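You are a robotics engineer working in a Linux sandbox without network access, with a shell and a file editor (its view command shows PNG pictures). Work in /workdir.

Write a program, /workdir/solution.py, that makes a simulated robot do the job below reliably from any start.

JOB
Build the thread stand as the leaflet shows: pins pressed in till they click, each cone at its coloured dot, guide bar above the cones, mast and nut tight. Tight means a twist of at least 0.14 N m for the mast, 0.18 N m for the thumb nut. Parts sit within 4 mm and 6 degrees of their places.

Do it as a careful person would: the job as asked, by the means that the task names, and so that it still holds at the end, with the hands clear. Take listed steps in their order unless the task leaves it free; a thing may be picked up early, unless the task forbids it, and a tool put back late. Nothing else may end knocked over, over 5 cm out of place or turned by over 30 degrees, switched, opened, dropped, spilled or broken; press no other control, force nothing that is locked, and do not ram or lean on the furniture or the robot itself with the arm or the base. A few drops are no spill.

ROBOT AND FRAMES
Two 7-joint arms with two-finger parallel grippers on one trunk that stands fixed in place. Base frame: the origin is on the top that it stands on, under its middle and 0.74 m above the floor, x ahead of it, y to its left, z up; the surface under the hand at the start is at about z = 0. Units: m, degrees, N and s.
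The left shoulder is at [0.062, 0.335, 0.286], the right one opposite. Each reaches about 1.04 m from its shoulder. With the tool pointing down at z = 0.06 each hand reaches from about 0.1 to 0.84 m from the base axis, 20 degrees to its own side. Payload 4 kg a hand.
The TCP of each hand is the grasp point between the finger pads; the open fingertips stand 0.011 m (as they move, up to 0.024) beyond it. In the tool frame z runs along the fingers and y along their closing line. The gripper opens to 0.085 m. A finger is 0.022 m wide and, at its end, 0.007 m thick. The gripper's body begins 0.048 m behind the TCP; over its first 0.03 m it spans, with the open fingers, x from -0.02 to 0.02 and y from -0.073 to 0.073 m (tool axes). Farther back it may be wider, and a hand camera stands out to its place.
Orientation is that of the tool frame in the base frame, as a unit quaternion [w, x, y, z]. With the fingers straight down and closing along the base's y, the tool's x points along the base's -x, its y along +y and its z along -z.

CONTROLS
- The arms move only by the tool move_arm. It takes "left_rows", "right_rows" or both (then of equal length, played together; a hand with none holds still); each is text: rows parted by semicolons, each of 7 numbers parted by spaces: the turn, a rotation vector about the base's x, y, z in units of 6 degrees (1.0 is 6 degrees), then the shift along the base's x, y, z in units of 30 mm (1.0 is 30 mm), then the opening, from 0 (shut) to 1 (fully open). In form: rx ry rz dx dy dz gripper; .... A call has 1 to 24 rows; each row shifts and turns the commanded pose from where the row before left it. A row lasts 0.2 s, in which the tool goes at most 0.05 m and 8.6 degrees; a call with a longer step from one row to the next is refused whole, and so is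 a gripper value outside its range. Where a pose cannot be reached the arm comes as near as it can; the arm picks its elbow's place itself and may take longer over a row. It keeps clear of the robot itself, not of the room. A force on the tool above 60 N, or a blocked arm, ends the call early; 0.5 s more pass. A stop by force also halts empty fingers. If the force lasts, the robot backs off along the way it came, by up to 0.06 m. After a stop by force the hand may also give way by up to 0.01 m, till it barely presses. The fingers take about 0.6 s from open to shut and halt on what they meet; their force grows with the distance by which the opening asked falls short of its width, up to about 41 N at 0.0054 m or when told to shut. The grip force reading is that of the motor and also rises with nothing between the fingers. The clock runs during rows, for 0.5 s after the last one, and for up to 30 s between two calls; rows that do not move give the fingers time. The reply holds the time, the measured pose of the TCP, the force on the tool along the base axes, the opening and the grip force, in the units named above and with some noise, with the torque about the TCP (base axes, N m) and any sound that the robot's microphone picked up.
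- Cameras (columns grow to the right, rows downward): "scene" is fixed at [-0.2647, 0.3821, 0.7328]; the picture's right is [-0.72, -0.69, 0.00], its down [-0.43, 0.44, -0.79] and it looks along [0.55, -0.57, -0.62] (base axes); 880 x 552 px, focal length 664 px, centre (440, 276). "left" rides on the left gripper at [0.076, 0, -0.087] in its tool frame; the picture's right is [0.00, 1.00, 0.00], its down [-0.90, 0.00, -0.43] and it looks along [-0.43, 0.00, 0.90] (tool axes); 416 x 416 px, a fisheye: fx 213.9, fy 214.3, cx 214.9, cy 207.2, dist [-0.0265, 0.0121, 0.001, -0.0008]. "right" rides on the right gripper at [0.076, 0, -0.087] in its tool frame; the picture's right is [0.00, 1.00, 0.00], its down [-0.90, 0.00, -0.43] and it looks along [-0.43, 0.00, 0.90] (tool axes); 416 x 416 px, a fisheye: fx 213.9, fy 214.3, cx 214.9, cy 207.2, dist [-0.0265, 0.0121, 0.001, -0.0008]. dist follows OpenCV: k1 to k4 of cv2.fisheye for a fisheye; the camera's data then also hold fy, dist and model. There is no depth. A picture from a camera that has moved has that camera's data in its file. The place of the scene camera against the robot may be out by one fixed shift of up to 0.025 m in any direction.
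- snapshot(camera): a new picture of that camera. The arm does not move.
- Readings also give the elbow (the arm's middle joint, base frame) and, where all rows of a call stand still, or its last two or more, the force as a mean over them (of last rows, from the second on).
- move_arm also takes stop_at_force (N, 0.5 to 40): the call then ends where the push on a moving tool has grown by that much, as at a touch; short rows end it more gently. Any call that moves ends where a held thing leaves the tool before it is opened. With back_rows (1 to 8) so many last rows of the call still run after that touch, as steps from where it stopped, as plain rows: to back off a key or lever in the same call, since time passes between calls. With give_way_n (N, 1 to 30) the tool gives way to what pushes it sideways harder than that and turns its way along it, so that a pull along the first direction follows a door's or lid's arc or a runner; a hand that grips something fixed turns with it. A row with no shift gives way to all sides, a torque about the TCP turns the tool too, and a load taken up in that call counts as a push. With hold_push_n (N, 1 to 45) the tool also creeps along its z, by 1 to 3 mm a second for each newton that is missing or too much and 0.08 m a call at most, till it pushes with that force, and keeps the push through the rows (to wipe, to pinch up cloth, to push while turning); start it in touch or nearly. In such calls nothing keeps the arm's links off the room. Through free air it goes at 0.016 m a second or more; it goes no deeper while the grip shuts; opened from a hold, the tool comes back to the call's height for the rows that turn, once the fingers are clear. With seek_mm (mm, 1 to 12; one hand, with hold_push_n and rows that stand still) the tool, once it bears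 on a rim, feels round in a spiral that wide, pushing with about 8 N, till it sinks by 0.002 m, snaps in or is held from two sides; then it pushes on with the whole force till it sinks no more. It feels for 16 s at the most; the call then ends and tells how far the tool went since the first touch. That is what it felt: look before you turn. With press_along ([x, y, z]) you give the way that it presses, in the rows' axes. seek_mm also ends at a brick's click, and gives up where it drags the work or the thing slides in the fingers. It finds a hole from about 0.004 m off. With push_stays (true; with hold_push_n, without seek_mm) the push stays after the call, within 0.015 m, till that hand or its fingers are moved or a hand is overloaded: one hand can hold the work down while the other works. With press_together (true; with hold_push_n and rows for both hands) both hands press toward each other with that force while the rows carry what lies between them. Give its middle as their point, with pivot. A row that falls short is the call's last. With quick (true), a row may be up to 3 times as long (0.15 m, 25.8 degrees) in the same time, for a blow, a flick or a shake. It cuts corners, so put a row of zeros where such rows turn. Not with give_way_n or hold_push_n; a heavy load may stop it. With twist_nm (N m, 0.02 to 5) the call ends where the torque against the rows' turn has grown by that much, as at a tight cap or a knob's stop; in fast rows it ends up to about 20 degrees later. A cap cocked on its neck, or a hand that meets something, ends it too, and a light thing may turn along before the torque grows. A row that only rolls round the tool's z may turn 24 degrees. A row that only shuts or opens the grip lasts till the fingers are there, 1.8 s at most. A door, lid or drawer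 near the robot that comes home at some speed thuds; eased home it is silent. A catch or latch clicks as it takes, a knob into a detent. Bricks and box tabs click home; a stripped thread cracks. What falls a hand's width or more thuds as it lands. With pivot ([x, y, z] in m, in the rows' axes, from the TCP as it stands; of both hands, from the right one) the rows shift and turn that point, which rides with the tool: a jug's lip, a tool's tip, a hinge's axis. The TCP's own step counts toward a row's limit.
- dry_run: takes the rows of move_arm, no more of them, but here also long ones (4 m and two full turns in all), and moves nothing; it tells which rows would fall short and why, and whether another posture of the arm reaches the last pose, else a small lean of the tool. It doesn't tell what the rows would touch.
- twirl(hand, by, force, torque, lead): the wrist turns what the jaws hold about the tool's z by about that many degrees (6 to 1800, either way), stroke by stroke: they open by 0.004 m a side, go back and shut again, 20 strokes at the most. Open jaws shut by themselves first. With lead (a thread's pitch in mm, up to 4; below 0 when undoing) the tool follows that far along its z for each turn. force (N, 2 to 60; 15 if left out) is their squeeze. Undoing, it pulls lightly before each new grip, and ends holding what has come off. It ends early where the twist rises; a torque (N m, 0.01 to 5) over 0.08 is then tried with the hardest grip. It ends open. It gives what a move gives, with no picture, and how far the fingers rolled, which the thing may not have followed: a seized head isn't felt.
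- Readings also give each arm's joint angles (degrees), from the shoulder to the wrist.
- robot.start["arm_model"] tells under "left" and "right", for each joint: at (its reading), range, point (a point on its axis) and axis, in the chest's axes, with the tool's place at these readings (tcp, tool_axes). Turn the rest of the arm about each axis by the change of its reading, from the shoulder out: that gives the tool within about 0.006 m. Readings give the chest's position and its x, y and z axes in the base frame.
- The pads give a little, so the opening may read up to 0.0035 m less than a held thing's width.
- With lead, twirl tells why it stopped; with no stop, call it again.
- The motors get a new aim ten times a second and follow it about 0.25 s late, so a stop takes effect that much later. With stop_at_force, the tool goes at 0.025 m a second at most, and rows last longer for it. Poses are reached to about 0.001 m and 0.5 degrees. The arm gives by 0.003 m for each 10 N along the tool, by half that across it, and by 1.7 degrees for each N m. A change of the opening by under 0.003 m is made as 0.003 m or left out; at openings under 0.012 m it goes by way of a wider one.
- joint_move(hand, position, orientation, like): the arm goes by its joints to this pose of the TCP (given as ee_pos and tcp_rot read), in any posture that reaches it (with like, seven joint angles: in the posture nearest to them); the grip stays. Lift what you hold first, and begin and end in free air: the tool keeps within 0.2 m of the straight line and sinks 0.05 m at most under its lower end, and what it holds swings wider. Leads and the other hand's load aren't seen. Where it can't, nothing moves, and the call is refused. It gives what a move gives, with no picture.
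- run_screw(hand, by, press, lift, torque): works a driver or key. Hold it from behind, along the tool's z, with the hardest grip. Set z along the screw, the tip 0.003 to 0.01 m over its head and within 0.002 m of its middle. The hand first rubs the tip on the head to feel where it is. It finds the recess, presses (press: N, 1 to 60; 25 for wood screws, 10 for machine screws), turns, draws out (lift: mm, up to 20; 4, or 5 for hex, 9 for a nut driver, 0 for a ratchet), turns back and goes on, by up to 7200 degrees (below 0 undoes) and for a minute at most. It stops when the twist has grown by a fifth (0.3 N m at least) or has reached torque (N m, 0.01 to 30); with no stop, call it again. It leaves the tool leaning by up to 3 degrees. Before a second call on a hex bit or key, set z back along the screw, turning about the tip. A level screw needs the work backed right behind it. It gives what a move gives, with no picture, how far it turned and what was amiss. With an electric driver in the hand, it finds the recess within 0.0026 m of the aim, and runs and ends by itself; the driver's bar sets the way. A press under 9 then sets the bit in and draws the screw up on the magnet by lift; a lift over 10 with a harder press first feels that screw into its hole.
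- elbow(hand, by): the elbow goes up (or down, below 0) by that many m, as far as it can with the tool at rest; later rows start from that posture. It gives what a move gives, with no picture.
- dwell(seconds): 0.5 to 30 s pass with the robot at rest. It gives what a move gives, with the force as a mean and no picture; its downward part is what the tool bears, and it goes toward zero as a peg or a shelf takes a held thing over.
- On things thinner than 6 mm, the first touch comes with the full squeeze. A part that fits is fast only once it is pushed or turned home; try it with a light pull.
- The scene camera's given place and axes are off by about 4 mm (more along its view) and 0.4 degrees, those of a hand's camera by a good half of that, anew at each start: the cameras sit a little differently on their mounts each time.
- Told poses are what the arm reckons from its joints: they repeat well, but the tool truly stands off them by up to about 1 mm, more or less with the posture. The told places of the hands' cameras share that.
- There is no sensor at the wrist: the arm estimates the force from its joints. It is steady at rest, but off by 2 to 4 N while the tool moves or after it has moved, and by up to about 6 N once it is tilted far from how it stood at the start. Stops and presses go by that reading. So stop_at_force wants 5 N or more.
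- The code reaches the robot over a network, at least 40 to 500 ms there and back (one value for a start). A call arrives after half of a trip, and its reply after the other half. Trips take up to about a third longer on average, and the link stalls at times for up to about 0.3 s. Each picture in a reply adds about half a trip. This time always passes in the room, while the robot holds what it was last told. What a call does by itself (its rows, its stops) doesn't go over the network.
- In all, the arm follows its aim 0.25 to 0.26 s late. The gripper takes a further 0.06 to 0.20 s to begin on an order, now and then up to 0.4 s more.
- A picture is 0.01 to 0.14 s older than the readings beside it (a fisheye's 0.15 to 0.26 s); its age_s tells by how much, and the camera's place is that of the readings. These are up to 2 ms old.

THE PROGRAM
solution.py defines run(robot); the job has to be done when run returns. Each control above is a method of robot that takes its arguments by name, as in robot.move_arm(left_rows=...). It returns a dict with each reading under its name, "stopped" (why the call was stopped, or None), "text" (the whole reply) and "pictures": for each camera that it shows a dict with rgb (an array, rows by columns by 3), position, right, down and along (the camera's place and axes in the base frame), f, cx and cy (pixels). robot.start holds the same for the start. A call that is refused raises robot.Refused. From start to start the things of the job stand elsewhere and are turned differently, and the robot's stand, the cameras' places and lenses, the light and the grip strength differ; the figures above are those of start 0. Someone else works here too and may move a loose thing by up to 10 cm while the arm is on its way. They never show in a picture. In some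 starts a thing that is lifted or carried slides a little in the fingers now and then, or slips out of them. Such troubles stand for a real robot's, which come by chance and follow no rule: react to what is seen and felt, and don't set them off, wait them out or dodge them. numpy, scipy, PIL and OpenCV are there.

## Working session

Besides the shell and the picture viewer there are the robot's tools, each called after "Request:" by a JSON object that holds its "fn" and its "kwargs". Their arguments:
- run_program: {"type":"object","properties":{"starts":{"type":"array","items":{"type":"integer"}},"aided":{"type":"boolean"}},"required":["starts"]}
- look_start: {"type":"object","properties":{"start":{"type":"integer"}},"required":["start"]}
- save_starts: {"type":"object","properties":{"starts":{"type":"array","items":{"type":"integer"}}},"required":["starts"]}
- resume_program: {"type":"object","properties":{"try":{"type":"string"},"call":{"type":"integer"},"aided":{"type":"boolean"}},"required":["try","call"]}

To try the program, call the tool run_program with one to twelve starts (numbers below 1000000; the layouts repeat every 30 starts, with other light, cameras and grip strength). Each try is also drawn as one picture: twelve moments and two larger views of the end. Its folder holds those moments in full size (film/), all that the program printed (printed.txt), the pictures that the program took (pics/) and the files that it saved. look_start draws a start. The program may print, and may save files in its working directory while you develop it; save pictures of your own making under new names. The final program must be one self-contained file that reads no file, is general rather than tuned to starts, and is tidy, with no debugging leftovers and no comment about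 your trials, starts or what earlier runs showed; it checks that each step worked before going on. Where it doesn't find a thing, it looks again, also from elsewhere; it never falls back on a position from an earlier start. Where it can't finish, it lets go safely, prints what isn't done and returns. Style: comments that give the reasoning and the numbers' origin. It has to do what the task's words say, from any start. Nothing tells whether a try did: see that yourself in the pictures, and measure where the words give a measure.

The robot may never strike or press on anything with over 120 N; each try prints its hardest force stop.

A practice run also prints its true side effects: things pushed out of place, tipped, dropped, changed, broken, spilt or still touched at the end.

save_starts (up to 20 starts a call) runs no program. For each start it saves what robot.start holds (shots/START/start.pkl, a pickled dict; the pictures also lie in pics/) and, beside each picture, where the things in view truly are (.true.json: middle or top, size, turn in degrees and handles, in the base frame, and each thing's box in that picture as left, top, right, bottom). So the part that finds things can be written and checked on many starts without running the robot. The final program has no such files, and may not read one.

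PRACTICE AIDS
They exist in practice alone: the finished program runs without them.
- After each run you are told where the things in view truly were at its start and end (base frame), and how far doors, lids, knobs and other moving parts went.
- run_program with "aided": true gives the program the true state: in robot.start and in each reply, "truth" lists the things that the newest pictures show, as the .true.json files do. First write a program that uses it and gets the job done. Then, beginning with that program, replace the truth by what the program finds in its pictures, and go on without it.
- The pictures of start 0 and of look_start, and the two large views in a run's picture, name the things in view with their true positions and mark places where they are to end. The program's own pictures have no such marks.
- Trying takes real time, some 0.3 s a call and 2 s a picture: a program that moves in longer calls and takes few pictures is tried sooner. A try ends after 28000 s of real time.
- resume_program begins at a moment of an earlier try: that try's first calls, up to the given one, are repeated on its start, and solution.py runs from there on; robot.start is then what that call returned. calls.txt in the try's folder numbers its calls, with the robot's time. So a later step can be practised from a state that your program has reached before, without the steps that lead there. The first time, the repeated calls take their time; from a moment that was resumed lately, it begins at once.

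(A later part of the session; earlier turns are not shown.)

```bash
cd /workdir && cat src/e_arm.py src/f_plan.py
```

```text
# ---------------------------------------------------------------- one arm

ROW_SHIFT, ROW_TURN = 0.03, 6.0      # the units of move_arm's rows
MOST_ROWS = 24
PARKED = np.array([0, -10, 0, 55, 0, 80, 0.0])   # whole forearm and hand above 0.7 m


class Arm:
    """Keeps one arm's readings and its commanded pose, from which move_arm's rows count."""

    def __init__(self, robot, name):
        self.robot, self.name = robot, name
        self.camera = Camera()
        self.heard = False    # whether a click has sounded since this was last cleared
        self.held = None      # the part in the fingers, in the tool's frame
        self.source = None    # where it stood, and the column in which it was picked up
        self.read(robot.start if name + '_ee_pos' in robot.start else robot.dwell(seconds=0.5))
        self.opening = min(self.width, FULL_OPENING)
        self.aim_here()
        self.ceiling = self.tcp[2]      # the top of the column that it works in

    def read(self, reply):
        w, x, y, z = reply[self.name + '_tcp_rot']
        self.tool = Rotation.from_quat([x, y, z, w]).as_matrix()
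        self.tcp = np.array(reply[self.name + '_ee_pos'], float)
        self.joints = np.array(reply[self.name + '_joint angles'], float)
        self.force = np.array(reply[self.name + '_wrist_force'], float)
        self.width = reply[self.name + '_width']
        self.stopped, self.text = reply.get('stopped') or '', reply.get('text', '')

    def aim_here(self):
        self.aim, self.aim_tool = self.tcp.copy(), self.tool.copy()

    def call(self, control, **arguments):
        self.read(getattr(self.robot, control)(**arguments))
        self.heard |= bool(re.search(r'heard:.*(snap|click)', self.text))
        if self.stopped:
            self.aim_here()
        slipped = 'left the tool' in self.stopped
        if slipped:
            # The closing fingers may catch the part again by its top: their width then tells.
            self.read(self.robot.dwell(seconds=1.5))
        if self.held and self.width < 0.003:
            self.held = None
            raise Trouble('the part slipped out of the fingers')
        if self.held and slipped:
            raise Trouble('the part slipped in the fingers')

    def row(self, shift=(0, 0, 0), rotation=(0, 0, 0)):
        numbers = [*np.divide(rotation, ROW_TURN), *np.divide(shift, ROW_SHIFT),
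                   self.opening / FULL_OPENING]
        return ' '.join(f'{number:.5f}' for number in numbers)

    def rows_to(self, tcp, tool, step):
        rotation = Rotation.from_matrix(tool @ self.aim_tool.T).as_rotvec(degrees=True)
        count = int(max(1, np.ceil(norm(tcp - self.aim) / step), np.ceil(norm(rotation) / 8)))
        return [self.row((tcp - self.aim) / count, rotation / count)] * count

    def play(self, rows, **options):
        self.call('move_arm', **{self.name + '_rows': ';'.join(rows)}, **options)

    def glide(self, tcp, tool=None, step=0.04, **options):
        """Moves in a straight line. False where a touch ended the move early."""
        tcp = np.array(tcp, float)
        tool = self.aim_tool if tool is None else tool
        rows = self.rows_to(tcp, tool, step)
        for first in range(0, len(rows), MOST_ROWS):
            self.play(rows[first:first + MOST_ROWS], **options)
            if self.stopped:
                return False
        self.aim, self.aim_tool = tcp, tool
        return True

    def go(self, tcp, tool=None, step=0.04):
        """A straight move through free air that has to arrive."""
        force = self.force
        for _ in range(3):
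            if not self.glide(tcp, tool, step):
                raise Trouble(f'the {self.name} arm was stopped: {self.stopped}')
            if norm(self.tcp - tcp) < 0.003:
                return
            if norm(self.force) > max(norm(force), 10):
                break
            # After a press the commanded pose lies deeper than the hand: start again from here.
            tool = self.aim_tool
            self.aim_here()
        raise Trouble(f'the {self.name} arm does not reach {np.round(tcp, 3)}')

    def feel_down(self, depth, step=0.0025):
        """Goes down by depth, or till it touches something. True where it touched.

        The force reading wanders by up to 4 N, so 6 N count as a touch. A stop comes 0.25 s late:
        at 2.5 mm a row that adds 3 mm of the arm's give, or 10 N.
        """
        return not self.glide(self.aim - depth * UP, step=step, stop_at_force=6)

    def reach_down(self, depth):
        """Goes down through what should be free air. A touch has to come twice, as the reading can jump."""
        floor = self.aim[2] - depth
        if all(self.feel_down(self.aim[2] - floor, step=0.004) for _ in range(2)):
            raise Trouble('the fingers met something on their way down')

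    def press(self, travel):
        """Pushes down in steps of 2 mm, or 7 N, till it clicks, has gone that far or pushes with 45 N."""
        floor = self.tcp[2] - travel
        for _ in range(16):
            if self.heard or self.tcp[2] < floor or norm(self.force) > 45:
                break
            self.glide(self.aim - 0.002 * UP)
            dbg('press', self.tcp[2], self.force, self.heard)  # dev

    def withdraw(self, step=0.04):
        """Goes back up the column that it is in."""
        if self.aim[2] < self.ceiling - 0.001:
            self.go([*self.aim[:2], self.ceiling], step=step)

    @property
    def parked(self):
        return np.abs(self.joints - PARKED)[:6].max() < 5

    @property
    def tool_yaw(self):
        """Level axes whose y is the fingers' closing line."""
        closing = unit(self.tool[:, 1] * LEVEL)
        return np.column_stack([np.cross(closing, UP), closing, UP])

    @property
    def load(self):
        return self.held.carried(self.tcp, self.tool)

    def can_go(self, tcp, tool=None):
        rows = self.rows_to(np.array(tcp), self.aim_tool if tool is None else tool, 0.04)
        return 'fall short' not in self.robot.dry_run(**{self.name + '_rows': ';'.join(rows)})['text']

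    def set_opening(self, opening):
        self.opening = float(np.clip(opening, 0, FULL_OPENING))
        self.play([self.row()])

    def swing(self, joints, tcp=None, tool=None, splits=2):
        """Goes by the joints to that posture; a swing that is refused is made in two halves."""
        if tcp is None:
            tcp, tool = forward(self.name, joints)[2:]
        x, y, z, w = Rotation.from_matrix(tool).as_quat()
        try:
            self.call('joint_move', hand=self.name, position=tcp.tolist(),
                      orientation=[w, x, y, z], like=np.round(joints, 1).tolist())
        except self.robot.Refused as refusal:
            if not splits:
                raise Trouble(f'the {self.name} arm cannot swing there: {refusal}') from None
            self.swing((self.joints + joints) / 2, splits=splits - 1)
            self.swing(joints, tcp, tool, splits - 1)
        if self.stopped:
            raise Trouble(f'the {self.name} arm was stopped: {self.stopped}')
        self.aim, self.aim_tool = tcp.copy(), tool

    def look(self):
        """A picture at rest: it is up to 0.26 s old, so the arm first stands still for longer."""
        self.call('dwell', seconds=0.5)
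        picture = self.robot.snapshot(camera=self.name)['pictures'][self.name]
        _v = View(self.camera, picture, self.tcp, self.tool, self.width); _v.k = len(_pics) - 1; return _v  # dev
        return View(self.camera, picture, self.tcp, self.tool, self.width)
# ---------------------------------------------------------------- planning

YAWS = np.arange(0, 360, 6.0)
SWIVELS = np.array([0, -15, 15, -30, 30, -50, 50.0])
TRAVEL_HEIGHT = 0.22      # fingertips and loads travel above the finished stand's 0.194 m
FINGER_ROOM = 0.005       # between each open finger and its part; more would meet the mast
FINGER_ROOMS = ((FINGER_ROOM, 0), (0.0025, 80))      # with their costs: less will do in a tight place
LOOK_HEIGHT = 0.06        # from this far above its pin, a held cone no longer hides the pin's top
PIN_SLIDE = 0.008         # a pin may slide this far in the fingers while it is pressed
TABLE = box([0.3, 0, -0.5], (2, 2, 0.5))


@dataclass
class Room:
    """Obstacles: those whose place is known, and those that are placed on the safe side."""
    firm: list
    vague: list


@dataclass
class Grip:
    """A way to pick a part up."""
    held: Part           # the part in the tool's frame
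    lean: float          # of the tool
    yaws: np.ndarray     # that the tool may have
    width: float
    opening: float
    cost: float

    @property
    def open_hand(self):
        return hand_balls(self.opening, self.width)


def in_hand(part, width, lean, tilt, point, depth):
    """A tilted part in the frame of a leaning tool.

    The part's given point lies on the pads' middle line, depth above the fingertips' lower corners.
    """
    to_tips = (depth - FINGER_HALF_WIDTH * abs(np.sin(np.radians(lean)))) / np.cos(np.radians(lean))
    frame = tool_frame(0, lean - tilt).T
    return Part(part.kind, (fingertip(width) - to_tips) * UP - frame @ point, frame, part.colour)


def upright_lean(held):
    """The tool's lean at which the part that it holds is upright."""
    return np.degrees(np.arctan2(held.frame[0, 2], -held.frame[2, 2]))


def lowest_tip(width, tool):
    """The height of the fingertips' lower corners above the TCP."""
    return fingertip(width) * tool[2, 2] - FINGER_HALF_WIDTH * abs(tool[2, 0])


def headroom(held, tool):
    """How far the hand rises from its grip till the fingertips are above the part."""
    return held.carried(0, tool).span[1] - lowest_tip(held.kind.width, tool) + 0.004


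def standing_grips(part, leans):
    """The best first. The bar may also be held off its middle, where that is hemmed in."""
    kind = part.kind
    offsets = (0, 0.026, -0.026, 0.06, -0.06, 0.09, -0.09) if kind is BAR else (0,)
    yaws = part.yaw + np.array([0, 180]) if kind is BAR else YAWS
    for (room, cost), offset, (rank, lean) in itertools.product(FINGER_ROOMS, offsets, enumerate(leans)):
        held = in_hand(part, kind.width, lean, 0, [offset, 0, kind.mid], kind.mid - kind.low)
        yield Grip(held, lean, yaws, kind.width, kind.width + 2 * room,
                   cost + rank * (16 if kind in STEEL else 6) + 800 * abs(offset))


def fallen_grips(part):
    """Across the axis, with the tool leaning along it; the camera may be on either side."""
    for (room, cost), (rank, hold), lean, side in itertools.product(
            FINGER_ROOMS, enumerate(part.kind.holds), range(-40, 61, 10), (1, -1)):
        width = 2 * next(radius for radius, _, high in part.kind.body if hold <= high)
        # The fingertips stop 2 mm above the table, or 1 mm for the thin pin.
        depth = np.clip(part.at(hold * UP)[2] - 0.002, 0.003, 0.014)
        held = in_hand(part, width, lean, side * part.tilt, hold * UP, depth)
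        yaws = YAWS if part.tilt > 170 else np.array([part.yaw + 90 - 90 * side])
        balls = hand_balls(width)
        if clearance(balls[:, :3], balls[:, 3], held.solids()) > -0.0035:      # only the pads meet the part
            yield Grip(held, lean, yaws, width, width + 2 * room, cost + 10 * rank + 0.3 * abs(lean))


def fitting_grips(part):
    """The grips with which the part can go straight to its place."""
    if not part.fallen:
        return list(standing_grips(part, part.kind.leans))
    # The thin steel parts would not stand on the table; the others are stood up there first.
    return [grip for grip in fallen_grips(part) if part.kind in STEEL and -52 < upright_lean(grip.held) < 82]


def crowding(gap, least, enough):
    """A cost that is 0 for a gap that is enough, 100 for the least one, and infinite below that."""
    return np.where(gap < least, np.inf, 100 * np.clip((enough - gap) / (enough - least), 0, 1) ** 2)


def hand_cost(balls, tcps, tools, room):
    centres, radii = placed(balls, tcps, tools), balls[:, 3]
    behind_fingers = balls[:, 2] < -0.03
    return (crowding(clearance(centres, radii, room.firm), 0.0, 0.02)
            + crowding(clearance(centres, radii, room.vague), -0.01, 0.02)
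            + crowding((centres[..., 2] - radii)[..., behind_fingers].min(-1), 0.004, 0.014))


def link_gap(hand, joints, balls, room):
    """How far the links stay from the room, and the hand from its own upper arm."""
    elbow, _, tcp, tool = forward(hand, joints)
    upper = (elbow - shoulder(hand))[..., None, :]
    balls = balls[balls[:, 3] > 0.015]
    offsets = placed(balls, tcp, tool) - shoulder(hand)
    along = np.clip((offsets * upper).sum(-1, keepdims=True) / UPPER_ARM ** 2, 0.2, 1)
    own = (norm(offsets - along * upper) - balls[:, 3] - 0.045).min(-1)
    return np.minimum(own, clearance(*link_balls(hand, joints), [TABLE, *room.firm, *room.vague]))


@dataclass
class Column:
    """A posture in which an arm goes straight down from the top to its work, and up again."""
    hand: str
    top: np.ndarray
    tool: np.ndarray
    joints: np.ndarray
    cost: float


def columns(hand, tcps, tools, rises, balls, room, extra_cost=0.0):
    """All workable columns over these poses of the TCP; rises are the least and the wanted height."""
    least, wanted = rises[0], max(rises)
    heights = np.union1d(np.linspace(0, least, 2 + int(least / 0.025)),
                         np.linspace(least, wanted, 2 + int((wanted - least) / 0.04)))
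    path = tcps[:, None] + heights[:, None] * UP
    cost = hand_cost(balls, path, tools[:, None], room)
    extra_cost = np.broadcast_to(extra_cost, len(tcps))
    workable = np.flatnonzero(cost[:, heights <= least].max(1) + extra_cost < np.inf)
    pose, swivel, flip = (grid.ravel() for grid in np.meshgrid(workable, SWIVELS, [0, 1]))
    joints = inverse(hand, path[pose], tools[pose, None], swivel[:, None], flip[:, None])
    # A jump between neighbouring heights is a joint that would have to pass its end or a singularity.
    jump = np.abs(np.diff(joints, axis=1, prepend=joints[:, :1])).max(-1) > 25
    cost = (cost[pose] + crowding(joint_margin(joints), 3, 20) + crowding(np.abs(joints[..., 5]), 8, 25)
            + np.where(jump, np.inf, 0))
    kept = np.flatnonzero(cost[:, heights <= least].max(1) < np.inf)
    if len(kept):
        cost[kept] += crowding(link_gap(hand, joints[kept], balls, room), 0.0, 0.05)
    # A column costs as much as its worst height, and more the lower it ends.
    cost = np.maximum.accumulate(cost, 1) + np.where(heights < least, np.inf, 500 * (wanted - heights))
    top = cost.argmin(1)
    cost = cost.min(1) + extra_cost[pose] + 0.8 * abs(swivel) + 15 * flip
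    return [Column(hand, path[pose[i], top[i]], tools[pose[i]], joints[i, top[i]], cost[i])
            for i in np.flatnonzero(cost < np.inf)]


def view_columns(hand, place, yaw, room, extra_cost=0.0):
    """Poses that have the camera at this place, with the tool upright and at about this yaw."""
    turned = np.arange(-90, 91, 15)
    tools = tool_frame(yaw + turned)
    return columns(hand, place - tools @ CAMERA_IN_TOOL, tools, (0, 0), hand_balls(FULL_OPENING), room,
                   extra_cost + 0.6 * abs(turned))


def pick_columns(hand, part, grip, room):
    tools = tool_frame(grip.yaws, grip.lean)
    rises = (0.09, TRAVEL_HEIGHT - part.span[0])
    return columns(hand, part.foot - tools @ grip.held.foot, tools, rises, grip.open_hand, room)


def place_columns(hand, target, held, room):
    """The fingers open only at the bottom; on the way up they close again, to pass the mast."""
    kind = target.kind
    tools = tool_frame(target.yaw + (np.array([0, 180]) if kind is BAR else YAWS), upright_lean(held))
    tcps = target.foot - tools @ held.foot - (PIN_SLIDE if kind is PIN else 0) * UP
    opened = tcps[:, None] + np.linspace(0, headroom(held, tools[0]), 3)[:, None] * UP
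    open_hand = hand_balls(kind.width + 2 * FINGER_ROOM, kind.width)
    opening_cost = 0.5 * hand_cost(open_hand, opened, tools[:, None], room).max(1)
    rises = (kind.entry + LOOK_HEIGHT - kind.home, TRAVEL_HEIGHT - kind.home)
    return columns(hand, tcps, tools, rises, hand_balls(kind.width), room, opening_cost)


def rest_columns(hand, grip, lean, spots, room):
    """Columns that set the held part on the table at one of the spots, with the tool at this lean."""
    tools = np.repeat(tool_frame(YAWS[::3], lean), len(spots), 0)
    height = -min(grip.held.carried(0, tools[0]).span[0], lowest_tip(grip.width, tools[0]))
    tcps = (np.resize(spots, (len(tools), 3)) - tools @ grip.held.middle) * LEVEL + height * UP
    load = grip.held.balls()
    hemmed_in = crowding(clearance(placed(load, tcps, tools), load[:, 3], room.firm + room.vague), 0.01, 0.06)
    return columns(hand, tcps, tools, (0.09, TRAVEL_HEIGHT), grip.open_hand, room, hemmed_in)


def twirl_columns(hand, target, grip, stroke, room):
    """Upright columns from which the open hand can roll by stroke degrees; clockwise is positive."""
    kind, sense = target.kind, int(np.sign(stroke))
    tools = tool_frame(YAWS)
    tcps = target.foot - tools @ grip.held.foot
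    around = hand_cost(hand_balls(kind.width + 0.012, kind.width), tcps, tools, room)
    swept = np.max([np.roll(around, sense * turned) for turned in range(int(abs(stroke) / YAWS[1]) + 3)], 0)
    found = columns(hand, tcps, tools, (0.05, TRAVEL_HEIGHT - kind.home - kind.low), grip.open_hand, room, swept)
    # Tightening turns the last joint toward its end on the arm's own side: it starts well short of that.
    return [column for column in found if -135 < sense * SIDE[hand] * column.joints[6] < max(-60, 130 - abs(stroke))]


def swing_cost(start, end):
    """The joints move together at about 20 degrees a second: 2 for each second."""
    return 0.1 * np.abs(start - end).max(-1)


def route(hand, start, goal, balls, room):
    """Postures by which the arm swings to the goal with these balls, the hand and its load, kept clear."""
    def gaps(joints):
        """The least gaps, in all of these postures, to the firm things and to the vague ones."""
        centres = placed(balls, *forward(hand, joints)[2:])
        firm = np.minimum(clearance(centres, balls[:, 3], [TABLE, *room.firm]), link_gap(hand, joints, balls, room))
        return np.array([firm.min(), clearance(centres, balls[:, 3], room.vague).min()])

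    def clear(first, last):
        return all(gaps(np.linspace(first, last, 3 + int(np.abs(first - last).max() / 4))) > needed)

    # 25 mm covers the error of the arm's model; an end that is tighter than that has to be accepted.
    needed = np.minimum([0.025, 0.01], gaps(np.array([start, goal])) - [0.004, 0.01])
    if clear(start, goal):
        return [goal]
    random = np.random.default_rng(0)
    for shares in ((0.5,), (0.15, 0.85)):
        for spread in (8, 15, 30):
            for _ in range(40):
                vias = [np.clip(start + share * (goal - start) + random.normal(0, spread, 7),
                                JOINT_LOW + 8, JOINT_HIGH - 8) for share in shares]
                stops = [start, *vias, goal]
                if all(gaps(np.array(vias)) > needed) and all(map(clear, stops, stops[1:])):
                    return stops[1:]
    raise Trouble(f'the {hand} arm finds no clear way')
```

```bash
cd /workdir && cat src/g_place.py src/z_dev.py
```

```text
# ---------------------------------------------------------------- the workplace

# Where each camera looks from (x, y, and the tool's yaw), 0.4 m above the table. The far views
# have the steel parts against the wood; the near ones see both sides of the post and the pedestals.
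VIEWPOINTS = {'right': ((0.2, -0.55, 105), (0.42, -0.5, 150), (0.46, -0.24, 180), (0.16, -0.14, 0)),
              'left': ((0.16, 0.14, 0), (0.46, 0.0, 180), (0.46, 0.24, 180), (0.28, 0.38, -120))}
VIEW_HEIGHT = 0.4
LEFT_WALL = box([0, 0.62, 1], (2, 0.1, 1))
FAR_WALL = box([0.79, 0, 1], (0.1, 2, 1))      # on the safe side, till the leaflet shows where it is


class Workplace:
    """What is known about the table, and how the arms get about above it and look at it."""

    def __init__(self, robot):
        self.arms = {hand: Arm(robot, hand) for hand in ('right', 'left')}
        self.base = self.leaflet = self.wood = None
        self.steps, self.done = [], []       # done: the steps whose parts are on the base
        self.loose, self.holders = [], []
        self.doubts = []                     # places where a close look did not bear the survey out
        self.surveys = self.attempt = 0
        self.random = np.random.default_rng(0)

    # ------------------------------------------------------------ the room

    def wanted(self):
        return Counter((step.kind, step.colour) for step in self.steps if step not in self.done)

    def missing(self):
        parts = self.loose + [arm.held for arm in self.arms.values() if arm.held]
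        return self.wanted() - Counter((part.kind, part.colour) for part in parts)

    def cover(self):
        """How high something unseen may stand on the table: a cone, or a part that is not accounted for."""
        kinds = [CONE, *(kind for kind, _ in self.missing())] if self.steps else [MAST]
        return max(kind.height for kind in kinds) + 0.012

    def stand(self, but_at=None):
        """The solids of the parts that are on the base, except those at one place."""
        return [solid for step in self.done if step.along != but_at for solid in step.part(self.base).solids()]

    def room(self, hand, picking=None, placing=None):
        """What this hand has to avoid while the other is parked, apart from what it works on."""
        firm = trunk_solids() + arm_solids('left' if hand == 'right' else 'right', PARKED)
        vague = [LEFT_WALL] if picking or placing else [LEFT_WALL, box([0.3, 0, 0], (2, 2, self.cover()))]
        if self.leaflet is None:
            return Room(firm, vague + [FAR_WALL])
        sheet, beyond = furniture(self.leaflet)
        firm += [sheet, *self.holders] + [solid for part in self.loose if part is not picking
                                          for solid in part.solids()]
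        firm += self.stand(placing.along) if placing else self.stand() + self.base.solids()
        return Room(firm, vague + beyond)

    def open_spots(self, room):
        """Places on the bare wood before the robot with the most room round them, rather near the base."""
        gap = clearance(MAP[..., None, :] + 0.02 * UP, np.zeros(1), room.firm + room.vague)
        bare = ring_share(self.wood, 0, 0.06) ** 4 * (MAP[..., 0] > 0.12)
        return peaks(gap * bare / (1 + norm(MAP - self.base.middle)), 6, 0.01, 0.08)

    # ------------------------------------------------------------ moving about

    def swing_to(self, arm, joints, tcp=None, tool=None):
        balls = hand_balls(arm.width)
        if arm.held:
            balls = np.concatenate([balls, arm.held.balls()])
        for via in route(arm.name, arm.joints, joints, balls, self.room(arm.name))[:-1]:
            arm.swing(via)
        arm.swing(joints, tcp, tool)

    def park(self, arm):
        if not arm.parked:
            self.swing_to(arm, np.append(PARKED[:6], np.clip(arm.joints[6], -160, 160)))

    def enter(self, column, opening=None):
        """Parks the other arm and brings this one to the column's top."""
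        for hand, arm in self.arms.items():
            if hand != column.hand:
                self.park(arm)
        arm = self.arms[column.hand]
        if opening is not None and abs(opening - arm.opening) > 0.002:
            arm.set_opening(opening)
        arm.ceiling = 0.0
        self.swing_to(arm, column.joints, column.top, column.tool)
        arm.ceiling = column.top[2]
        return arm

    def entry_cost(self, column):
        """After a failure some chance is mixed in, so that the same posture is not tried for ever."""
        arm = self.arms[column.hand]
        return (column.cost + swing_cost(arm.joints, column.joints) + 15 * arm.parked + 60 * arm.camera.poor
                + 30 * min(self.attempt, 3) * self.random.random())

    def nearest(self, found):
        """The best of these columns, counting the way to it."""
        if not found:
            raise Trouble('no arm has room for that')
        return min(found, key=self.entry_cost)

    # ------------------------------------------------------------ looking

    def look_from(self, found):
        return [self.enter(self.nearest(found), FULL_OPENING).look()] if found else []

    def look_around(self):
        """Views of the whole table, from other places each time."""
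        offset = (0.03 if self.surveys else 0) * turn('z', 137.5 * self.surveys)[:, 0]
        self.surveys += 1
        views = []
        for hand, arm in self.arms.items():
            arm.robot.tag = 'survey'  # dev
            own = [view for x, y, yaw in VIEWPOINTS[hand] for view in
                   self.look_from(view_columns(hand, offset + [x, y, VIEW_HEIGHT], yaw, self.room(hand)))]
            if arm.camera.wood is None:
                arm.camera.learn_wood(own)
            views += own
        return views

    def look_closely(self, part):
        """Three views from all round the part, each as low as there is room for."""
        floor, views = max(self.cover(), part.span[1] if part.foot[2] > 0.02 else 0), []
        for yaw in 360 * self.random.random() + np.array([0, 120, 240]):
            self.arms['left'].robot.tag = 'close ' + part.kind.name  # dev
            place = part.middle * LEVEL - 0.09 * turn('z', yaw)[:, 0] + floor * UP
            views += self.look_from([column for hand in HANDS for height in (0.125, 0.19, 0.28) for column in
                                     view_columns(hand, place + height * UP, yaw, self.room(hand), 600 * height)])
        return views

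    def roll_views(self, arm):
        """Two stations above the base, at each of which the camera rolls round the shut fingers.

        Nothing tall stands on the base's middle line yet, and the camera passes above the mast.
        """
        spots = [self.base.at(along) for along in np.linspace(-0.12, 0.12, 9)]
        spot = min(spots, key=lambda spot: abs(norm((spot - shoulder(arm.name))[:2]) - 0.42)
                   + 0.3 * norm(spot - self.base.middle))
        outward = spot - shoulder(arm.name)
        yaws = np.degrees(np.arctan2(outward[1], outward[0])) + np.array([50, 137, 223, 310])
        room = Room(self.room(arm.name).firm, [LEFT_WALL])
        stations = []
        for height in (0.27, 0.14):
            tcp = spot + height * UP
            ends = [columns(arm.name, tcp[None], tool_frame([yaw]), (0, 0), hand_balls(0), room) for yaw in yaws]
            poses = [min(found, key=lambda column: column.cost) for found in ends if found]
            poses.sort(key=lambda column: column.joints[6] * -np.sign(arm.joints[6]))
            arm.robot.tag = f'cal{height}'  # dev
            stations.append([])
            for column in poses:
                if not stations[0]:
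                    self.enter(column, 0)
                else:
                    arm.go(tcp)
                    arm.swing(column.joints, tcp, column.tool)
                stations[-1].append(arm.look())
        arm.withdraw()
        return stations

    # ------------------------------------------------------------ taking stock

    def get_bearings(self):
        """Finds the base, calibrates both cameras on it, reads which colour goes where, and finds the parts."""
        views = self.look_around()
        _quiet[0] = True  # dev
        base = find_base(views)
        if base is None:
            raise Trouble('the base is not in view')
        self.base, close = base, []
        for arm in reversed(self.arms.values()):
            stations = self.roll_views(arm)
            close += itertools.chain(*stations)
            own = [[view] for view in views if view.camera is arm.camera]
            self.base = calibrate(arm.camera, stations + own, self.base)
        colours = dict(zip(SOCKETS, read_dots(close, self.base)))
        dbg('dots', colours)  # dev
        # The leaflet's order. The inner places come first, while the hand still has room for them.
        self.steps = [Step(MAST), *(Step(kind, along, colours[along] if kind is CONE else '')
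                                    for kind in (PIN, SEAT, CONE, CAP) for along in sorted(SOCKETS, key=abs)),
                      Step(BAR), Step(NUT)]
        self.take_stock(views, first=True)
        _quiet[0] = False  # dev

    def resurvey(self):
        views = self.look_around()
        _quiet[0] = True  # dev
        found = find_base(views)
        if found:
            # The search by colour is only good to a few mm, and may take one end for the other.
            turned = wrap(found.yaw - self.base.yaw, 180)
            if norm(found.middle - self.base.middle) + 0.002 * abs(turned) > 0.006:
                self.base = Base(found.middle, self.base.yaw + turned)
        self.track_base(views, 0.006)
        self.take_stock(views)
        _quiet[0] = False  # dev

    def track_base(self, views, span=0.004, solids=()):
        """Follows the base, which shifts a little as parts go on, and which someone may move."""
        base, score = fit_base(views, self.base, span, [step.part(self.base) for step in self.done], solids)
        dbg('base fit', score, (base.middle - self.base.middle)[:2] * 1000, base.yaw - self.base.yaw)  # dev
        # In its place it scores 0.3 to 0.55, beside it about 0.2. A retry has just had a survey.
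        if score < (0.15 if self.attempt else 0.24):
            raise Trouble('the base is not where it was')
        self.base = base

    def take_stock(self, views, first=False):
        """Finds the leaflet and all parts that are still loose."""
        table = TableMap(views)
        self.leaflet = self.leaflet or find_leaflet(table)
        if self.leaflet is None:
            raise Trouble('the leaflet is not in view')
        self.wood = table.mean(('wood', 'yellow'), 0.0)
        trust = clear_of([*trunk_solids(), *self.base.solids(), under_leaflet(self.leaflet)])
        for place in self.doubts:
            trust[norm(MAP - place * LEVEL) < 0.015] *= 0.7

        def unmoved(part):
            return any(old.kind is part.kind and not old.fallen and norm(old.foot - part.foot) < 0.008
                       for old in self.loose)
        # A round part at a new place may have fallen there: only a close look tells how it lies.
        self.loose = [part for part in find_standing(table, self.wanted(), trust, self.holders)
                      if first or part.kind in (BAR, *STEEL) or unmoved(part)]
        self.holders += holders([part for part in self.loose
                                 if all(holder.distance(part.foot) > 0.004 for holder in self.holders)])
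        for kind, colour in self.missing():
            if kind is not BAR:
                self.search(table, trust.copy(), Part(kind, np.zeros(3), colour=colour))
        dbg('loose', [(p.kind.name, p.colour, p.middle[:2].round(4).tolist(), round(p.tilt)) for p in self.loose])  # dev

    def search(self, table, trust, part):
        """Inspects the likeliest places, one after the other, till no such part is missing."""
        key = part.kind, part.colour
        for _ in range(self.missing()[key] + 2):
            trust *= clear_of([solid for other in self.loose for solid in other.solids()], 0.002)
            place = lead(table, part, trust) if self.missing()[key] else None
            if place is None:
                return
            trust[norm(MAP - place) < 0.015 + part.kind.height / 4] = 0
            self.inspect(part.resting(place, 0, 0))

    def inspect(self, part):
        """Looks closely at where a part may be. If it is there, it joins the loose ones as it lies."""
        views = self.look_closely(part)
        if len(views) > 1:
            # The true pose scores 0.37 to 0.75, a place without the part about 0.15.
            score, seen = fit_pose(views, part)
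            dbg('note inspect', part.kind.name, score, seen.middle, round(seen.tilt), round(seen.yaw))  # dev
            if score > 0.27 and all(norm(seen.middle - other.middle) > 0.012 for other in self.loose):
                self.loose.append(seen)
import pickle, time, traceback
_log = open('log.txt', 'w', buffering=1)
_pics = []; _ctx = []
def dbg(*a):
    _log.write(' '.join(str(np.round(x, 4)) if isinstance(x, (np.ndarray, float)) else str(x) for x in a) + '\n')
class Recorder:
    def __init__(s, robot):
        s._r = robot; s.start = robot.start; s.Refused = robot.Refused; s.n = 0; s.last = robot.start; s.truth = robot.start.get('truth'); s.tag = ''; s.t0 = time.time()
    def __getattr__(s, name):
        f = getattr(s._r, name)
        def call(**kw):
            s.n += 1
            show = {k: (f"{v.count(';') + 1}x[{v.split(';')[0]}]" if k.endswith('rows') else np.round(v, 4).tolist() if isinstance(v, list) else v) for k, v in kw.items()}
            try: r = f(**kw)
            except s.Refused as e:
                dbg(f'  #{s.n} {name} {show} REFUSED {e}'); raise
            if name == 'snapshot':
                c = kw['camera']; p = dict(r['pictures'][c]); k = len(_pics); _pics.append(1)
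                rec = dict(pic=p, hand=c, read={a: b for a, b in s.last.items() if a.startswith(('left', 'right', 'clock'))}, truth=r.get('truth'), tag=s.tag, call=s.n, ctx=pickle.dumps(_ctx[0]()) if _ctx else None)
                s.truth = r.get('truth')
                pickle.dump(rec, open(f'p{k:03d}.pkl', 'wb')); dbg(f'  #{s.n} snap p{k:03d} {c} {s.tag} real={time.time() - s.t0:.0f}')
            elif name == 'dry_run': dbg(f'  #{s.n} dry {show} {r["text"][:200]}')
            else:
                s.last = r
                h = kw.get('hand') or ('left' if 'left_rows' in kw else 'right' if 'right_rows' in kw else None)
                if h:
                    extra = [l for l in r['text'].split('\n') if l and not l.startswith(('left_', 'right_', 'chest', 'clock', 'left joints', 'right joints', 'stopped in', 'truth'))]
                    dbg(f'  #{s.n} {name} {show} | t={r["clock"]} p={r[h + "_ee_pos"]} F={r[h + "_wrist_force"]} w={r[h + "_width"]} g={r[h + "_gripper_force"]} J={r[h + "_joint angles"]} stop={r["stopped"]} {extra}'.replace("'", ''))
            return r
        return call
_notes = []
_quiet = [False]
def note(views, models, middle, found, best, solids):
    if _quiet[0]: return
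    for v, e in list(zip(views, models))[:1]:
        pts = (e[:, :, 0] - middle) @ turn('z', found[2]).T + middle + found * [1, 1, 0]
        vis = v.shows(e[:, :, 0]) & ~hidden_by(v, e, solids)
        _notes.append(dict(k=getattr(v, 'k', -1), px=v.project(pts)[vis], found=found, score=best))
    pickle.dump(_notes, open('notes.pkl', 'wb'))
def dev_snap(arm):
    arm.robot.snapshot(camera=arm.name)
def dev_ctx(job):
    P = lambda p: p and (p.kind.name, p.foot, p.frame, p.colour)
    return dict(base=job.base and (job.base.middle, job.base.yaw), done=[(s.kind.name, s.along, s.colour) for s in job.done], loose=[P(p) for p in job.loose],
                held={h: P(a.held) for h, a in job.arms.items()}, mount={h: a.camera.mount for h, a in job.arms.items()}, wood={h: a.camera.wood for h, a in job.arms.items()}, leaflet=job.leaflet)
```

```bash
cd /workdir && cat src/h_job.py
```

```text
# ---------------------------------------------------------------- the job

# Where a part does not go on, it is tried 1.5 and 3 mm around: the chamfers take up about 1 mm.
# The pads centre it along their closing line, so the places across that line come first.
SEARCH = [np.zeros(3)] + [radius * turn('z', angle)[:, 0] for radius, count in ((0.0015, 6), (0.003, 12))
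                          for angle in sorted(np.arange(count) * 360 / count, key=lambda a: abs(wrap(a, 180)))]
LEAST_TORQUE = {MAST: 0.14, NUT: 0.18}      # N m, from the job
TORQUE = {MAST: 0.3, NUT: 0.24}             # the mast has to stay tight while the nut is worked
THREAD_LEAD = 1.0                           # mm, an M6 thread
MOST_SKEW = 4.5                             # of the bar: the job's 6 degrees, less the pictures' error
ATTEMPTS = 6


class Job(Workplace):
    """The handling of the parts, step by step."""

    def __init__(self, robot):
        super().__init__(robot)
        self.failures = (Trouble, robot.Refused)
        self.finished = []            # the steps that are also pressed home or tight, and checked
        self.rolled = Counter()       # degrees that the mast and the nut have been turned

    # ------------------------------------------------------------ choosing what to pick, and how

    def plan_fetch(self, step, parts):
        """The part, the grip and the column that suit this step best; None if there are none."""
        options = [(grip, part, hand) for part in parts for grip in fitting_grips(part) for hand in HANDS]
        least, plan, places = np.inf, None, {}
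        for grip, part, hand in sorted(options, key=lambda option: option[0].cost):
            if grip.cost > least:
                break
            hold = (hand, *grip.held.foot.round(4))
            if hold not in places:
                places[hold] = place_columns(hand, step.part(self.base), grip.held, self.room(hand, placing=step))
            ends = np.array([place.joints for place in places[hold]])
            costs = np.array([place.cost for place in places[hold]])
            if grip.cost + costs.min(initial=np.inf) < least:
                for pick in pick_columns(hand, part, grip, self.room(hand, picking=part)):
                    cost = grip.cost + self.entry_cost(pick) + (costs + swing_cost(ends, pick.joints)).min()
                    if cost < least:
                        least, plan = cost, (part, grip, pick)
        if plan: dbg('plan', least, plan[2].hand, plan[2].cost, plan[0].foot, plan[1].lean, round(upright_lean(plan[1].held)))  # dev
        return plan

    def plan_relay(self, part):
        """A grip and two columns that take the part to an open spot, as near upright as can be."""
        rooms = {hand: self.room(hand, picking=part) for hand in HANDS}
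        spots = self.open_spots(rooms['left'])
        options = []
        for grip, hand in itertools.product(fallen_grips(part) if part.fallen else standing_grips(part, LEANS), HANDS):
            picks = pick_columns(hand, part, grip, rooms[hand])
            if picks and spots:
                pick, upright = self.nearest(picks), upright_lean(grip.held)
                # At the table the hand has room to lean from -45 to 65 degrees. A turn by 70 is enough
                # for a part to tip onto its foot, and takes a cap that is upside down half the way.
                turned = np.clip(upright, -45, 65)
                for lean in [grip.lean] + [turned] * int(abs(turned - grip.lean) >= 70 and part.kind not in STEEL):
                    options.append((grip.cost + self.entry_cost(pick) + 3 * abs(lean - upright), grip, pick, lean))
        least, plan = np.inf, None
        for cost, grip, pick, lean in sorted(options, key=lambda option: option[0]):
            if cost > least - 30:
                break
            for put in rest_columns(pick.hand, grip, lean, spots, rooms[pick.hand]):
                if cost + put.cost + swing_cost(pick.joints, put.joints) < least:
                    least, plan = cost + put.cost + swing_cost(pick.joints, put.joints), (grip, pick, put)
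        if plan is None:
            raise Trouble(f'no hand gets at the {part.kind.name}')
        dbg('note relay', round(least), plan[1].hand, 'lean', plan[0].lean, round(np.degrees(np.arcsin(plan[2].tool[2, 0]))), 'upright', round(upright_lean(plan[0].held)), 'to', plan[2].top)  # dev
        return plan

    # ------------------------------------------------------------ picking up and setting down

    def take_hold(self, part, grip, column):
        """Looks closely at the part and grips it; returns the arm and the part as it was seen."""
        kind, tool, seen = part.kind, column.tool, part
        arm = self.enter(column, grip.opening)
        tcp = part.foot - tool @ grip.held.foot
        if not arm.can_go(tcp):
            raise Trouble(f'the {arm.name} arm does not reach the {kind.name}')
        hover = (headroom(grip.held, tool) + 0.016) * UP
        arm.go(tcp + hover, step=0.025)
        arm.robot.tag = 'hover ' + kind.name  # dev
        if part.fallen: arm.look()  # dev
        if not part.fallen:      # a fallen one has had its close look
            seen, score = fit_part(arm.look(), part, 0.008)
            dbg('hover', kind.name, score, (seen.foot - part.foot)[:2] * 1000, seen.yaw - part.yaw)  # dev
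            # A part scores 0.32 and more, the steel ones 0.25; an empty place stays near 0.2.
            if score < (0.2 if kind in STEEL else 0.26) - 0.04 * bool(self.attempt):
                self.doubts.append(part.foot)
                raise Trouble(f'the {kind.name} is no longer where it was')
            tool = turn('z', seen.yaw - part.yaw) @ tool
            arm.go(seen.foot - tool @ grip.held.foot + hover, tool)
        arm.reach_down(hover[2])
        arm.set_opening(0)
        dbg('width', kind.name, arm.width * 1000, grip.width * 1000)  # dev
        if abs(arm.width - grip.width) > 0.004:
            self.doubts.append(part.foot)
            raise Trouble(f'the fingers did not close on the {kind.name}')
        return arm, seen

    def pick(self, part, grip, column):
        """Grips the part, notes how it sits in the fingers, and lifts it."""
        try:
            arm, seen = self.take_hold(part, grip, column)
        finally:
            # If this fails, the part's place counts as unknown, so that it gets a close look.
            self.loose.remove(part)
        # The pads centre the part between them and turn it parallel to them; the rest stays as it was.
        frame = turn('y', np.degrees(np.arcsin(arm.tool[2, 0])) - grip.lean) @ grip.held.frame
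        arm.held = Part(part.kind, (seen.foot - arm.tcp) @ arm.tool * [1, 0, 1], frame, part.colour)
        arm.source = seen, column
        arm.go(arm.aim + 0.03 * UP, step=0.008)
        arm.withdraw(step=0.02)
        return arm

    def let_go(self, arm, held):
        """Opens, and rises with the fingers closed in again so that they pass the mast."""
        arm.held = None
        arm.set_opening(max(arm.width, held.kind.width) + 2 * FINGER_ROOM)
        arm.go(arm.aim + (headroom(held, arm.tool) + PIN_SLIDE * (held.kind is PIN)) * UP, step=0.01)
        arm.set_opening(max(held.kind.width, 0.014))
        arm.withdraw()

    def set_down(self, arm):
        """Lowers the held part till it, or a fingertip, touches, and lets go. It may hang lower than thought."""
        arm.feel_down(max(0.0, arm.load.span[0] - 0.012), step=0.005)
        arm.feel_down(min(0.022, arm.load.span[0] + 0.006))
        load = arm.load
        dbg('note down', load.span[0], round(load.tilt), arm.force)  # dev
        self.let_go(arm, arm.held)
        return load

    def put_back(self, arm):
        """Returns the held part to where it was taken from."""
        part, column = arm.source
        arm.withdraw(step=0.02)
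        self.enter(column)
        arm.go(arm.aim + (part.foot - arm.load.foot) * LEVEL)
        if part.kind in STEEL and not part.fallen:
            entry = BLOCK_TOP if part.kind is PIN else MAST_FOOT + MAST.entry - BASE_TOP
            self.lower(arm, part.foot, entry, entry, part.foot[2])
            self.let_go(arm, arm.held)
        else:
            self.set_down(arm)

    def relay(self, part):
        """Takes a part that has fallen over or is hemmed in to an open spot, and stands it up if it can."""
        if part.kind in STEEL and not part.fallen:
            raise Trouble(f'no arm can take the {part.kind.name} to its place')
        grip, pick, put = self.plan_relay(part)
        arm = self.pick(part, grip, pick)
        self.enter(put)
        load = self.set_down(arm)
        standing = part.resting(load.middle, 0, load.yaw)
        if part.fallen:
            self.inspect(standing)
        else:
            self.loose.append(standing)

    # ------------------------------------------------------------ setting a part on

    def touch_down(self, arm, spot, floor):
        """Takes the held part level to above the spot and lowers it till it touches; its foot's height."""
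        for _ in range(3):
            error = (spot - arm.load.foot) * LEVEL
            if norm(error) < 0.0003:
                break
            arm.go(arm.aim + error, step=0.02)
        arm.feel_down(arm.load.foot[2] - floor)
        dbg('touch', arm.held.kind.name, (arm.load.foot - spot) * 1000, arm.force, arm.heard)  # dev
        return arm.load.foot[2]

    def lower(self, arm, spot, entry, catch, rest):
        """Feels the held part onto its pin or stud, or into its hole, till it comes to bear.

        Its foot meets these at the height entry, can be caught as low as catch, and bears at rest.
        """
        sink, floor = catch - rest, rest - 0.008
        # A part that has slid down in the fingers touches early, and could be taken for a caught one.
        # Where the two heights are close, a touch well beside the way in tells them apart.
        unsure = sink < 0.0105
        lift = (0.004 + sink * unsure) * UP
        arm.heard = False
        if arm.feel_down(arm.load.foot[2] - entry - 0.005, step=0.004):
            dbg('early', arm.load.foot[2])  # dev
            arm.go(arm.aim + lift, step=0.008)
        for offset in SEARCH:
            height = self.touch_down(arm, spot + arm.tool_yaw @ offset, floor)
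            if unsure and not arm.heard and height > rest + 0.6 * sink:
                arm.go(arm.aim + lift, step=0.008)
                slide = self.touch_down(arm, spot + 0.0065 * arm.tool[:, 1], floor) - catch
                dbg('slide', slide * 1000)  # dev
                unsure = False
                if slide > 0.002:
                    arm.held.foot -= slide * arm.tool[2]
                    arm.go(arm.aim + lift, step=0.008)
                    height = self.touch_down(arm, spot + arm.tool_yaw @ offset, floor)
            if arm.heard or rest - 0.003 < height < rest + 0.6 * sink:
                return
            if height < rest:
                break
            arm.go(arm.aim + lift, step=0.008)
        raise Trouble(f'the {arm.held.kind.name} does not go on')

    def set_on(self, arm, step):
        """Takes the held part to its place on the base and lowers it till it bears."""
        kind, target = step.kind, step.part(self.base)
        self.enter(self.nearest(place_columns(arm.name, target, arm.held, self.room(arm.name, placing=step))))
        if not arm.can_go(arm.aim + target.foot - arm.load.foot):
            raise Trouble(f'the {arm.name} arm does not reach the place of the {step}')
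        # Seen from the posture that does the work, the base's place takes up the arm's own error.
        arm.robot.tag = 'high ' + kind.name  # dev
        high, in_the_way = arm.look(), arm.load.solids()
        self.track_base([high], solids=in_the_way)
        arm.go(arm.aim + self.base.at(step.along, 0, kind.entry + LOOK_HEIGHT) - arm.load.foot, step=0.02)
        arm.robot.tag = 'over ' + kind.name  # dev
        self.track_base([arm.look(), high], solids=in_the_way + arm.load.solids())
        spot = self.base.at(step.along)
        arm.go(arm.aim + (spot - arm.load.foot) * LEVEL)
        # A seat can also be caught on its socket's rim.
        self.lower(arm, spot, kind.entry, PIN.entry if kind is SEAT else kind.entry, kind.rest)

    def is_on(self, step, views=()):
        """Whether the part's paint shows at its place, in these views or else from round about."""
        part = step.part(self.base, step.kind.rest)

        def shown(views):
            # Much of a cone is hidden by its white top and its neighbours.
            dbg('shown', part.kind.name, [round(float(painted_share(view, part)), 2) for view in views])  # dev
            return any(painted_share(view, part) > (0.2 if part.kind is CONE else 0.55) for view in views)
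        return shown(views) or shown(self.look_closely(part))

    def bring(self, step):
        """Fetches a part for this step and sets it on."""
        for _ in range(4):      # a cap that is hemmed in and upside down takes three relays
            parts = [part for part in self.loose if (part.kind, part.colour) == (step.kind, step.colour)]
            if not parts:
                raise Trouble(f'no loose {step.kind.name} is in view')
            plan = self.plan_fetch(step, parts)
            if plan:
                break
            self.relay(parts[self.attempt % len(parts)])
        else:
            raise Trouble(f'no arm can take the {step.kind.name} to its place')
        arm = self.pick(*plan)
        self.set_on(arm, step)
        # From here on the part belongs to the stand, and is not taken back whatever happens.
        held, arm.held = arm.held, None
        self.done.append(step)
        if step.kind is PIN:
            arm.press(PIN.rest - PIN.home + PIN_SLIDE)
            dbg('click', arm.heard)  # dev
            if arm.heard:
                self.finished.append(step)
        self.let_go(arm, held)
        arm.robot.tag = 'done ' + step.kind.name  # dev
        # The steel parts hardly show; they are checked by the click and the twist.
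        if step.kind not in STEEL and not self.is_on(step, [arm.look()]):
            self.done.remove(step)
            raise Trouble('it is not on its place')

    # ------------------------------------------------------------ making parts fast

    def press_home(self, step):
        """Presses a pin that did not click in the fingers with their shut tips, which also feel its height."""
        tcp = step.part(self.base, PIN.rest).at(UP * (PIN.height + fingertip(0)))
        arm = self.enter(self.nearest([column for hand in HANDS for column in columns(
            hand, np.tile(tcp, (len(YAWS), 1)), tool_frame(YAWS), (0.03, 0.11), hand_balls(0),
            self.room(hand, placing=step))]), 0)
        arm.go(tcp + 0.02 * UP, step=0.02)
        arm.heard = False
        there = arm.feel_down(0.03)
        if there:
            arm.press(0.007)
        height = PIN.rest + arm.tcp[2] - tcp[2]
        dbg('note pressed', there, height, arm.heard, arm.force)  # dev
        arm.withdraw()
        if not there:
            self.done.remove(step)
            raise Trouble('it is not in its socket')
        if not arm.heard and height > PIN.home + 0.002:
            raise Trouble('it does not click home')

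    def enter_twirl(self, step, strokes):
        """Brings a hand above the mast or the nut, with room for the longest of these strokes."""
        target = step.part(self.base)
        grip = next(standing_grips(target, (0,)))
        for stroke in strokes:
            found = [column for hand in HANDS for column in
                     twirl_columns(hand, target, grip, stroke, self.room(hand, placing=step))]
            if found:
                break
        dbg('twirl', stroke, len(found))  # dev
        return self.enter(self.nearest(found), grip.opening), grip, stroke

    def twirl(self, arm, grip, by, torque):
        """Grips the mast or the nut, turns it clockwise and comes up again; returns why it stopped, if it did."""
        kind, tool = grip.held.kind, arm.aim_tool
        rise = headroom(grip.held, tool) + 0.004
        height = max(kind.home, kind.rest - self.rolled[kind] / 360 * THREAD_LEAD / 1000) + rise
        arm.go(self.base.at(0, 0, height) - tool @ grip.held.foot)
        arm.robot.tag = 'twirl ' + kind.name  # dev
        self.track_base([arm.look()])
        arm.go(self.base.at(0, 0, height) - tool @ grip.held.foot)
        start, posture = arm.aim, arm.joints
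        arm.reach_down(rise)
        arm.call('twirl', hand=arm.name, by=by, force=15, torque=torque, lead=THREAD_LEAD * int(np.sign(by)))
        arm.aim_here()
        stopped, arm.opening = arm.stopped, arm.width
        dbg('twirled', arm.width, arm.text[-300:].replace('\n', ' / '))  # dev
        # The fingers end 4 mm a side wider than what they held.
        if arm.width < kind.width - 0.004:
            self.done.remove(Step(kind))
            self.rolled[kind] = 0
            raise Trouble('it is not on its stud')
        rolled = re.search(r'fingers rolled: -?([\d.]+)', arm.text)
        self.rolled[kind] += np.sign(by) * float(rolled[1]) if rolled else by
        arm.set_opening(grip.opening)
        arm.go(start)
        if not stopped:
            arm.swing(posture, start, tool)
        return stopped

    def tighten(self, step):
        """Twirls the mast or the nut till the twist has reached its torque."""
        kind = step.kind
        arm, grip, stroke = self.enter_twirl(step, (720, 130, 70))
        expected = 360 * (kind.rest - kind.home) * 1000 / THREAD_LEAD
        for _ in range(int(1.5 * expected / stroke) + 1):
            stopped = self.twirl(arm, grip, stroke, TORQUE[kind])
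            if stopped:
                break
        dbg('rolled', kind.name, self.rolled[kind], stopped)  # dev
        arm.withdraw()
        told = re.search(r'at about ([\d.]+) N m', stopped)
        twist = TORQUE[kind] if 'rose to the torque' in stopped else float(told[1]) if told else 0
        if twist < 1.2 * LEAST_TORQUE[kind]:
            raise Trouble('it does not get tight')
        # An early stop may be the hand meeting something: it has to come again in another posture.
        if self.rolled[kind] < 0.6 * expected and self.attempt < 2:
            raise Trouble('it stopped turning too early')

    def skewed_bar(self):
        """The bar as it lies, if the nut has dragged it round too far; else None."""
        bar = Step(BAR).part(self.base)
        views = self.look_closely(bar)
        if not views:
            raise Trouble('no camera gets a view of the bar')
        self.track_base(views)
        bar = Step(BAR).part(self.base)
        _, skew, _s = fit_level(views, lambda view: part_edges(view, bar), bar.middle, 0.0015, 20,
                               Step(NUT).part(self.base).solids())
        dbg('note skew', skew, _s)  # dev
        return Part(BAR, bar.foot, turn('z', skew) @ bar.frame) if abs(skew) > MOST_SKEW else None

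    def straighten(self, bar):
        """Slackens the nut by a third of a turn and turns the bar back above the cones."""
        arm, grip, stroke = self.enter_twirl(Step(NUT), (-120, -60))
        self.twirl(arm, grip, stroke, 2 * TORQUE[NUT])
        arm.withdraw()
        options = [(grip, column) for grip in standing_grips(bar, (0,)) if 0.05 < abs(grip.held.foot[0]) < 0.07
                   for hand in HANDS for column in pick_columns(hand, bar, grip, self.room(hand, placing=Step(BAR)))]
        if not options:
            raise Trouble('no hand gets at the bar')
        grip, column = min(options, key=lambda option: option[0].cost + self.entry_cost(option[1]))
        arm, seen = self.take_hold(bar, grip, column)
        back = turn('z', wrap(self.base.yaw - seen.yaw, 180))
        arm.go(seen.foot + back @ (arm.aim - seen.foot), back @ arm.aim_tool, step=0.003)
        self.let_go(arm, grip.held)

    # ------------------------------------------------------------ the whole job

    def carry_out(self, step):
        if step not in self.done:
            self.bring(step)
        if step.kind is PIN and step not in self.finished:
            self.press_home(step)
        if step.kind in TORQUE:
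            self.tighten(step)
        bar = step.kind is NUT and self.skewed_bar()
        if bar:
            self.straighten(bar)
            self.tighten(step)
            if self.skewed_bar():
                raise Trouble('the bar does not stay above the cones')
        self.finished.append(step)

    def clear_hands(self):
        """Puts back what is held, lets go of anything else, and comes up."""
        for arm in self.arms.values():
            if arm.held:
                self.put_back(arm)
            elif arm.opening < arm.width - 0.002:
                arm.set_opening(arm.width + 2 * FINGER_ROOM)
            arm.withdraw()

    def recover(self, step):
        """Takes stock anew. A part that is lost may have fallen onto its place."""
        self.resurvey()
        if (step not in self.done and step.kind not in STEEL and self.missing()[step.kind, step.colour]
                and self.is_on(step)):
            self.done.append(step)

    def persist(self, step=None):
        """Carries out a step, or with none gets the bearings; after a failure it looks and tries again."""
        for self.attempt in range(ATTEMPTS):
            try:
                if self.attempt:
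                    self.clear_hands()
                if step is None:
                    return self.get_bearings()
                if self.attempt:
                    self.recover(step)
                return self.carry_out(step)
            except self.failures as failure:
                dbg('TROUBLE', failure)  # dev
                print(f'{step or "survey"}: {failure}')
                for arm in self.arms.values(): arm.robot.tag = 'trouble'; arm.parked or dev_snap(arm)  # dev
        raise Trouble(f'the {step or "survey"} failed {ATTEMPTS} times')

    def stand_down(self):
        """Leaves the hands empty and parked, as far as that can be done."""
        with suppress(*self.failures):
            self.clear_hands()
        for arm in self.arms.values():
            with suppress(*self.failures):
                if arm.held:
                    self.set_down(arm)
                arm.withdraw()
                self.park(arm)

    def build(self):
        try:
            self.persist()
            for step in self.steps:
                dbg('=====', str(step))  # dev
                self.persist(step)
            print('The thread stand is built.')
        except Trouble as trouble:
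            left = ', '.join(str(step) for step in self.steps if step not in self.finished)
            print(f'Stopped: {trouble}. Not done: {left or "all steps"}.')
        self.stand_down()


def run(robot):
    robot = Recorder(robot); job = Job(robot); _ctx.append(lambda: dev_ctx(job)); return job.build()  # dev
    Job(robot).build()
```

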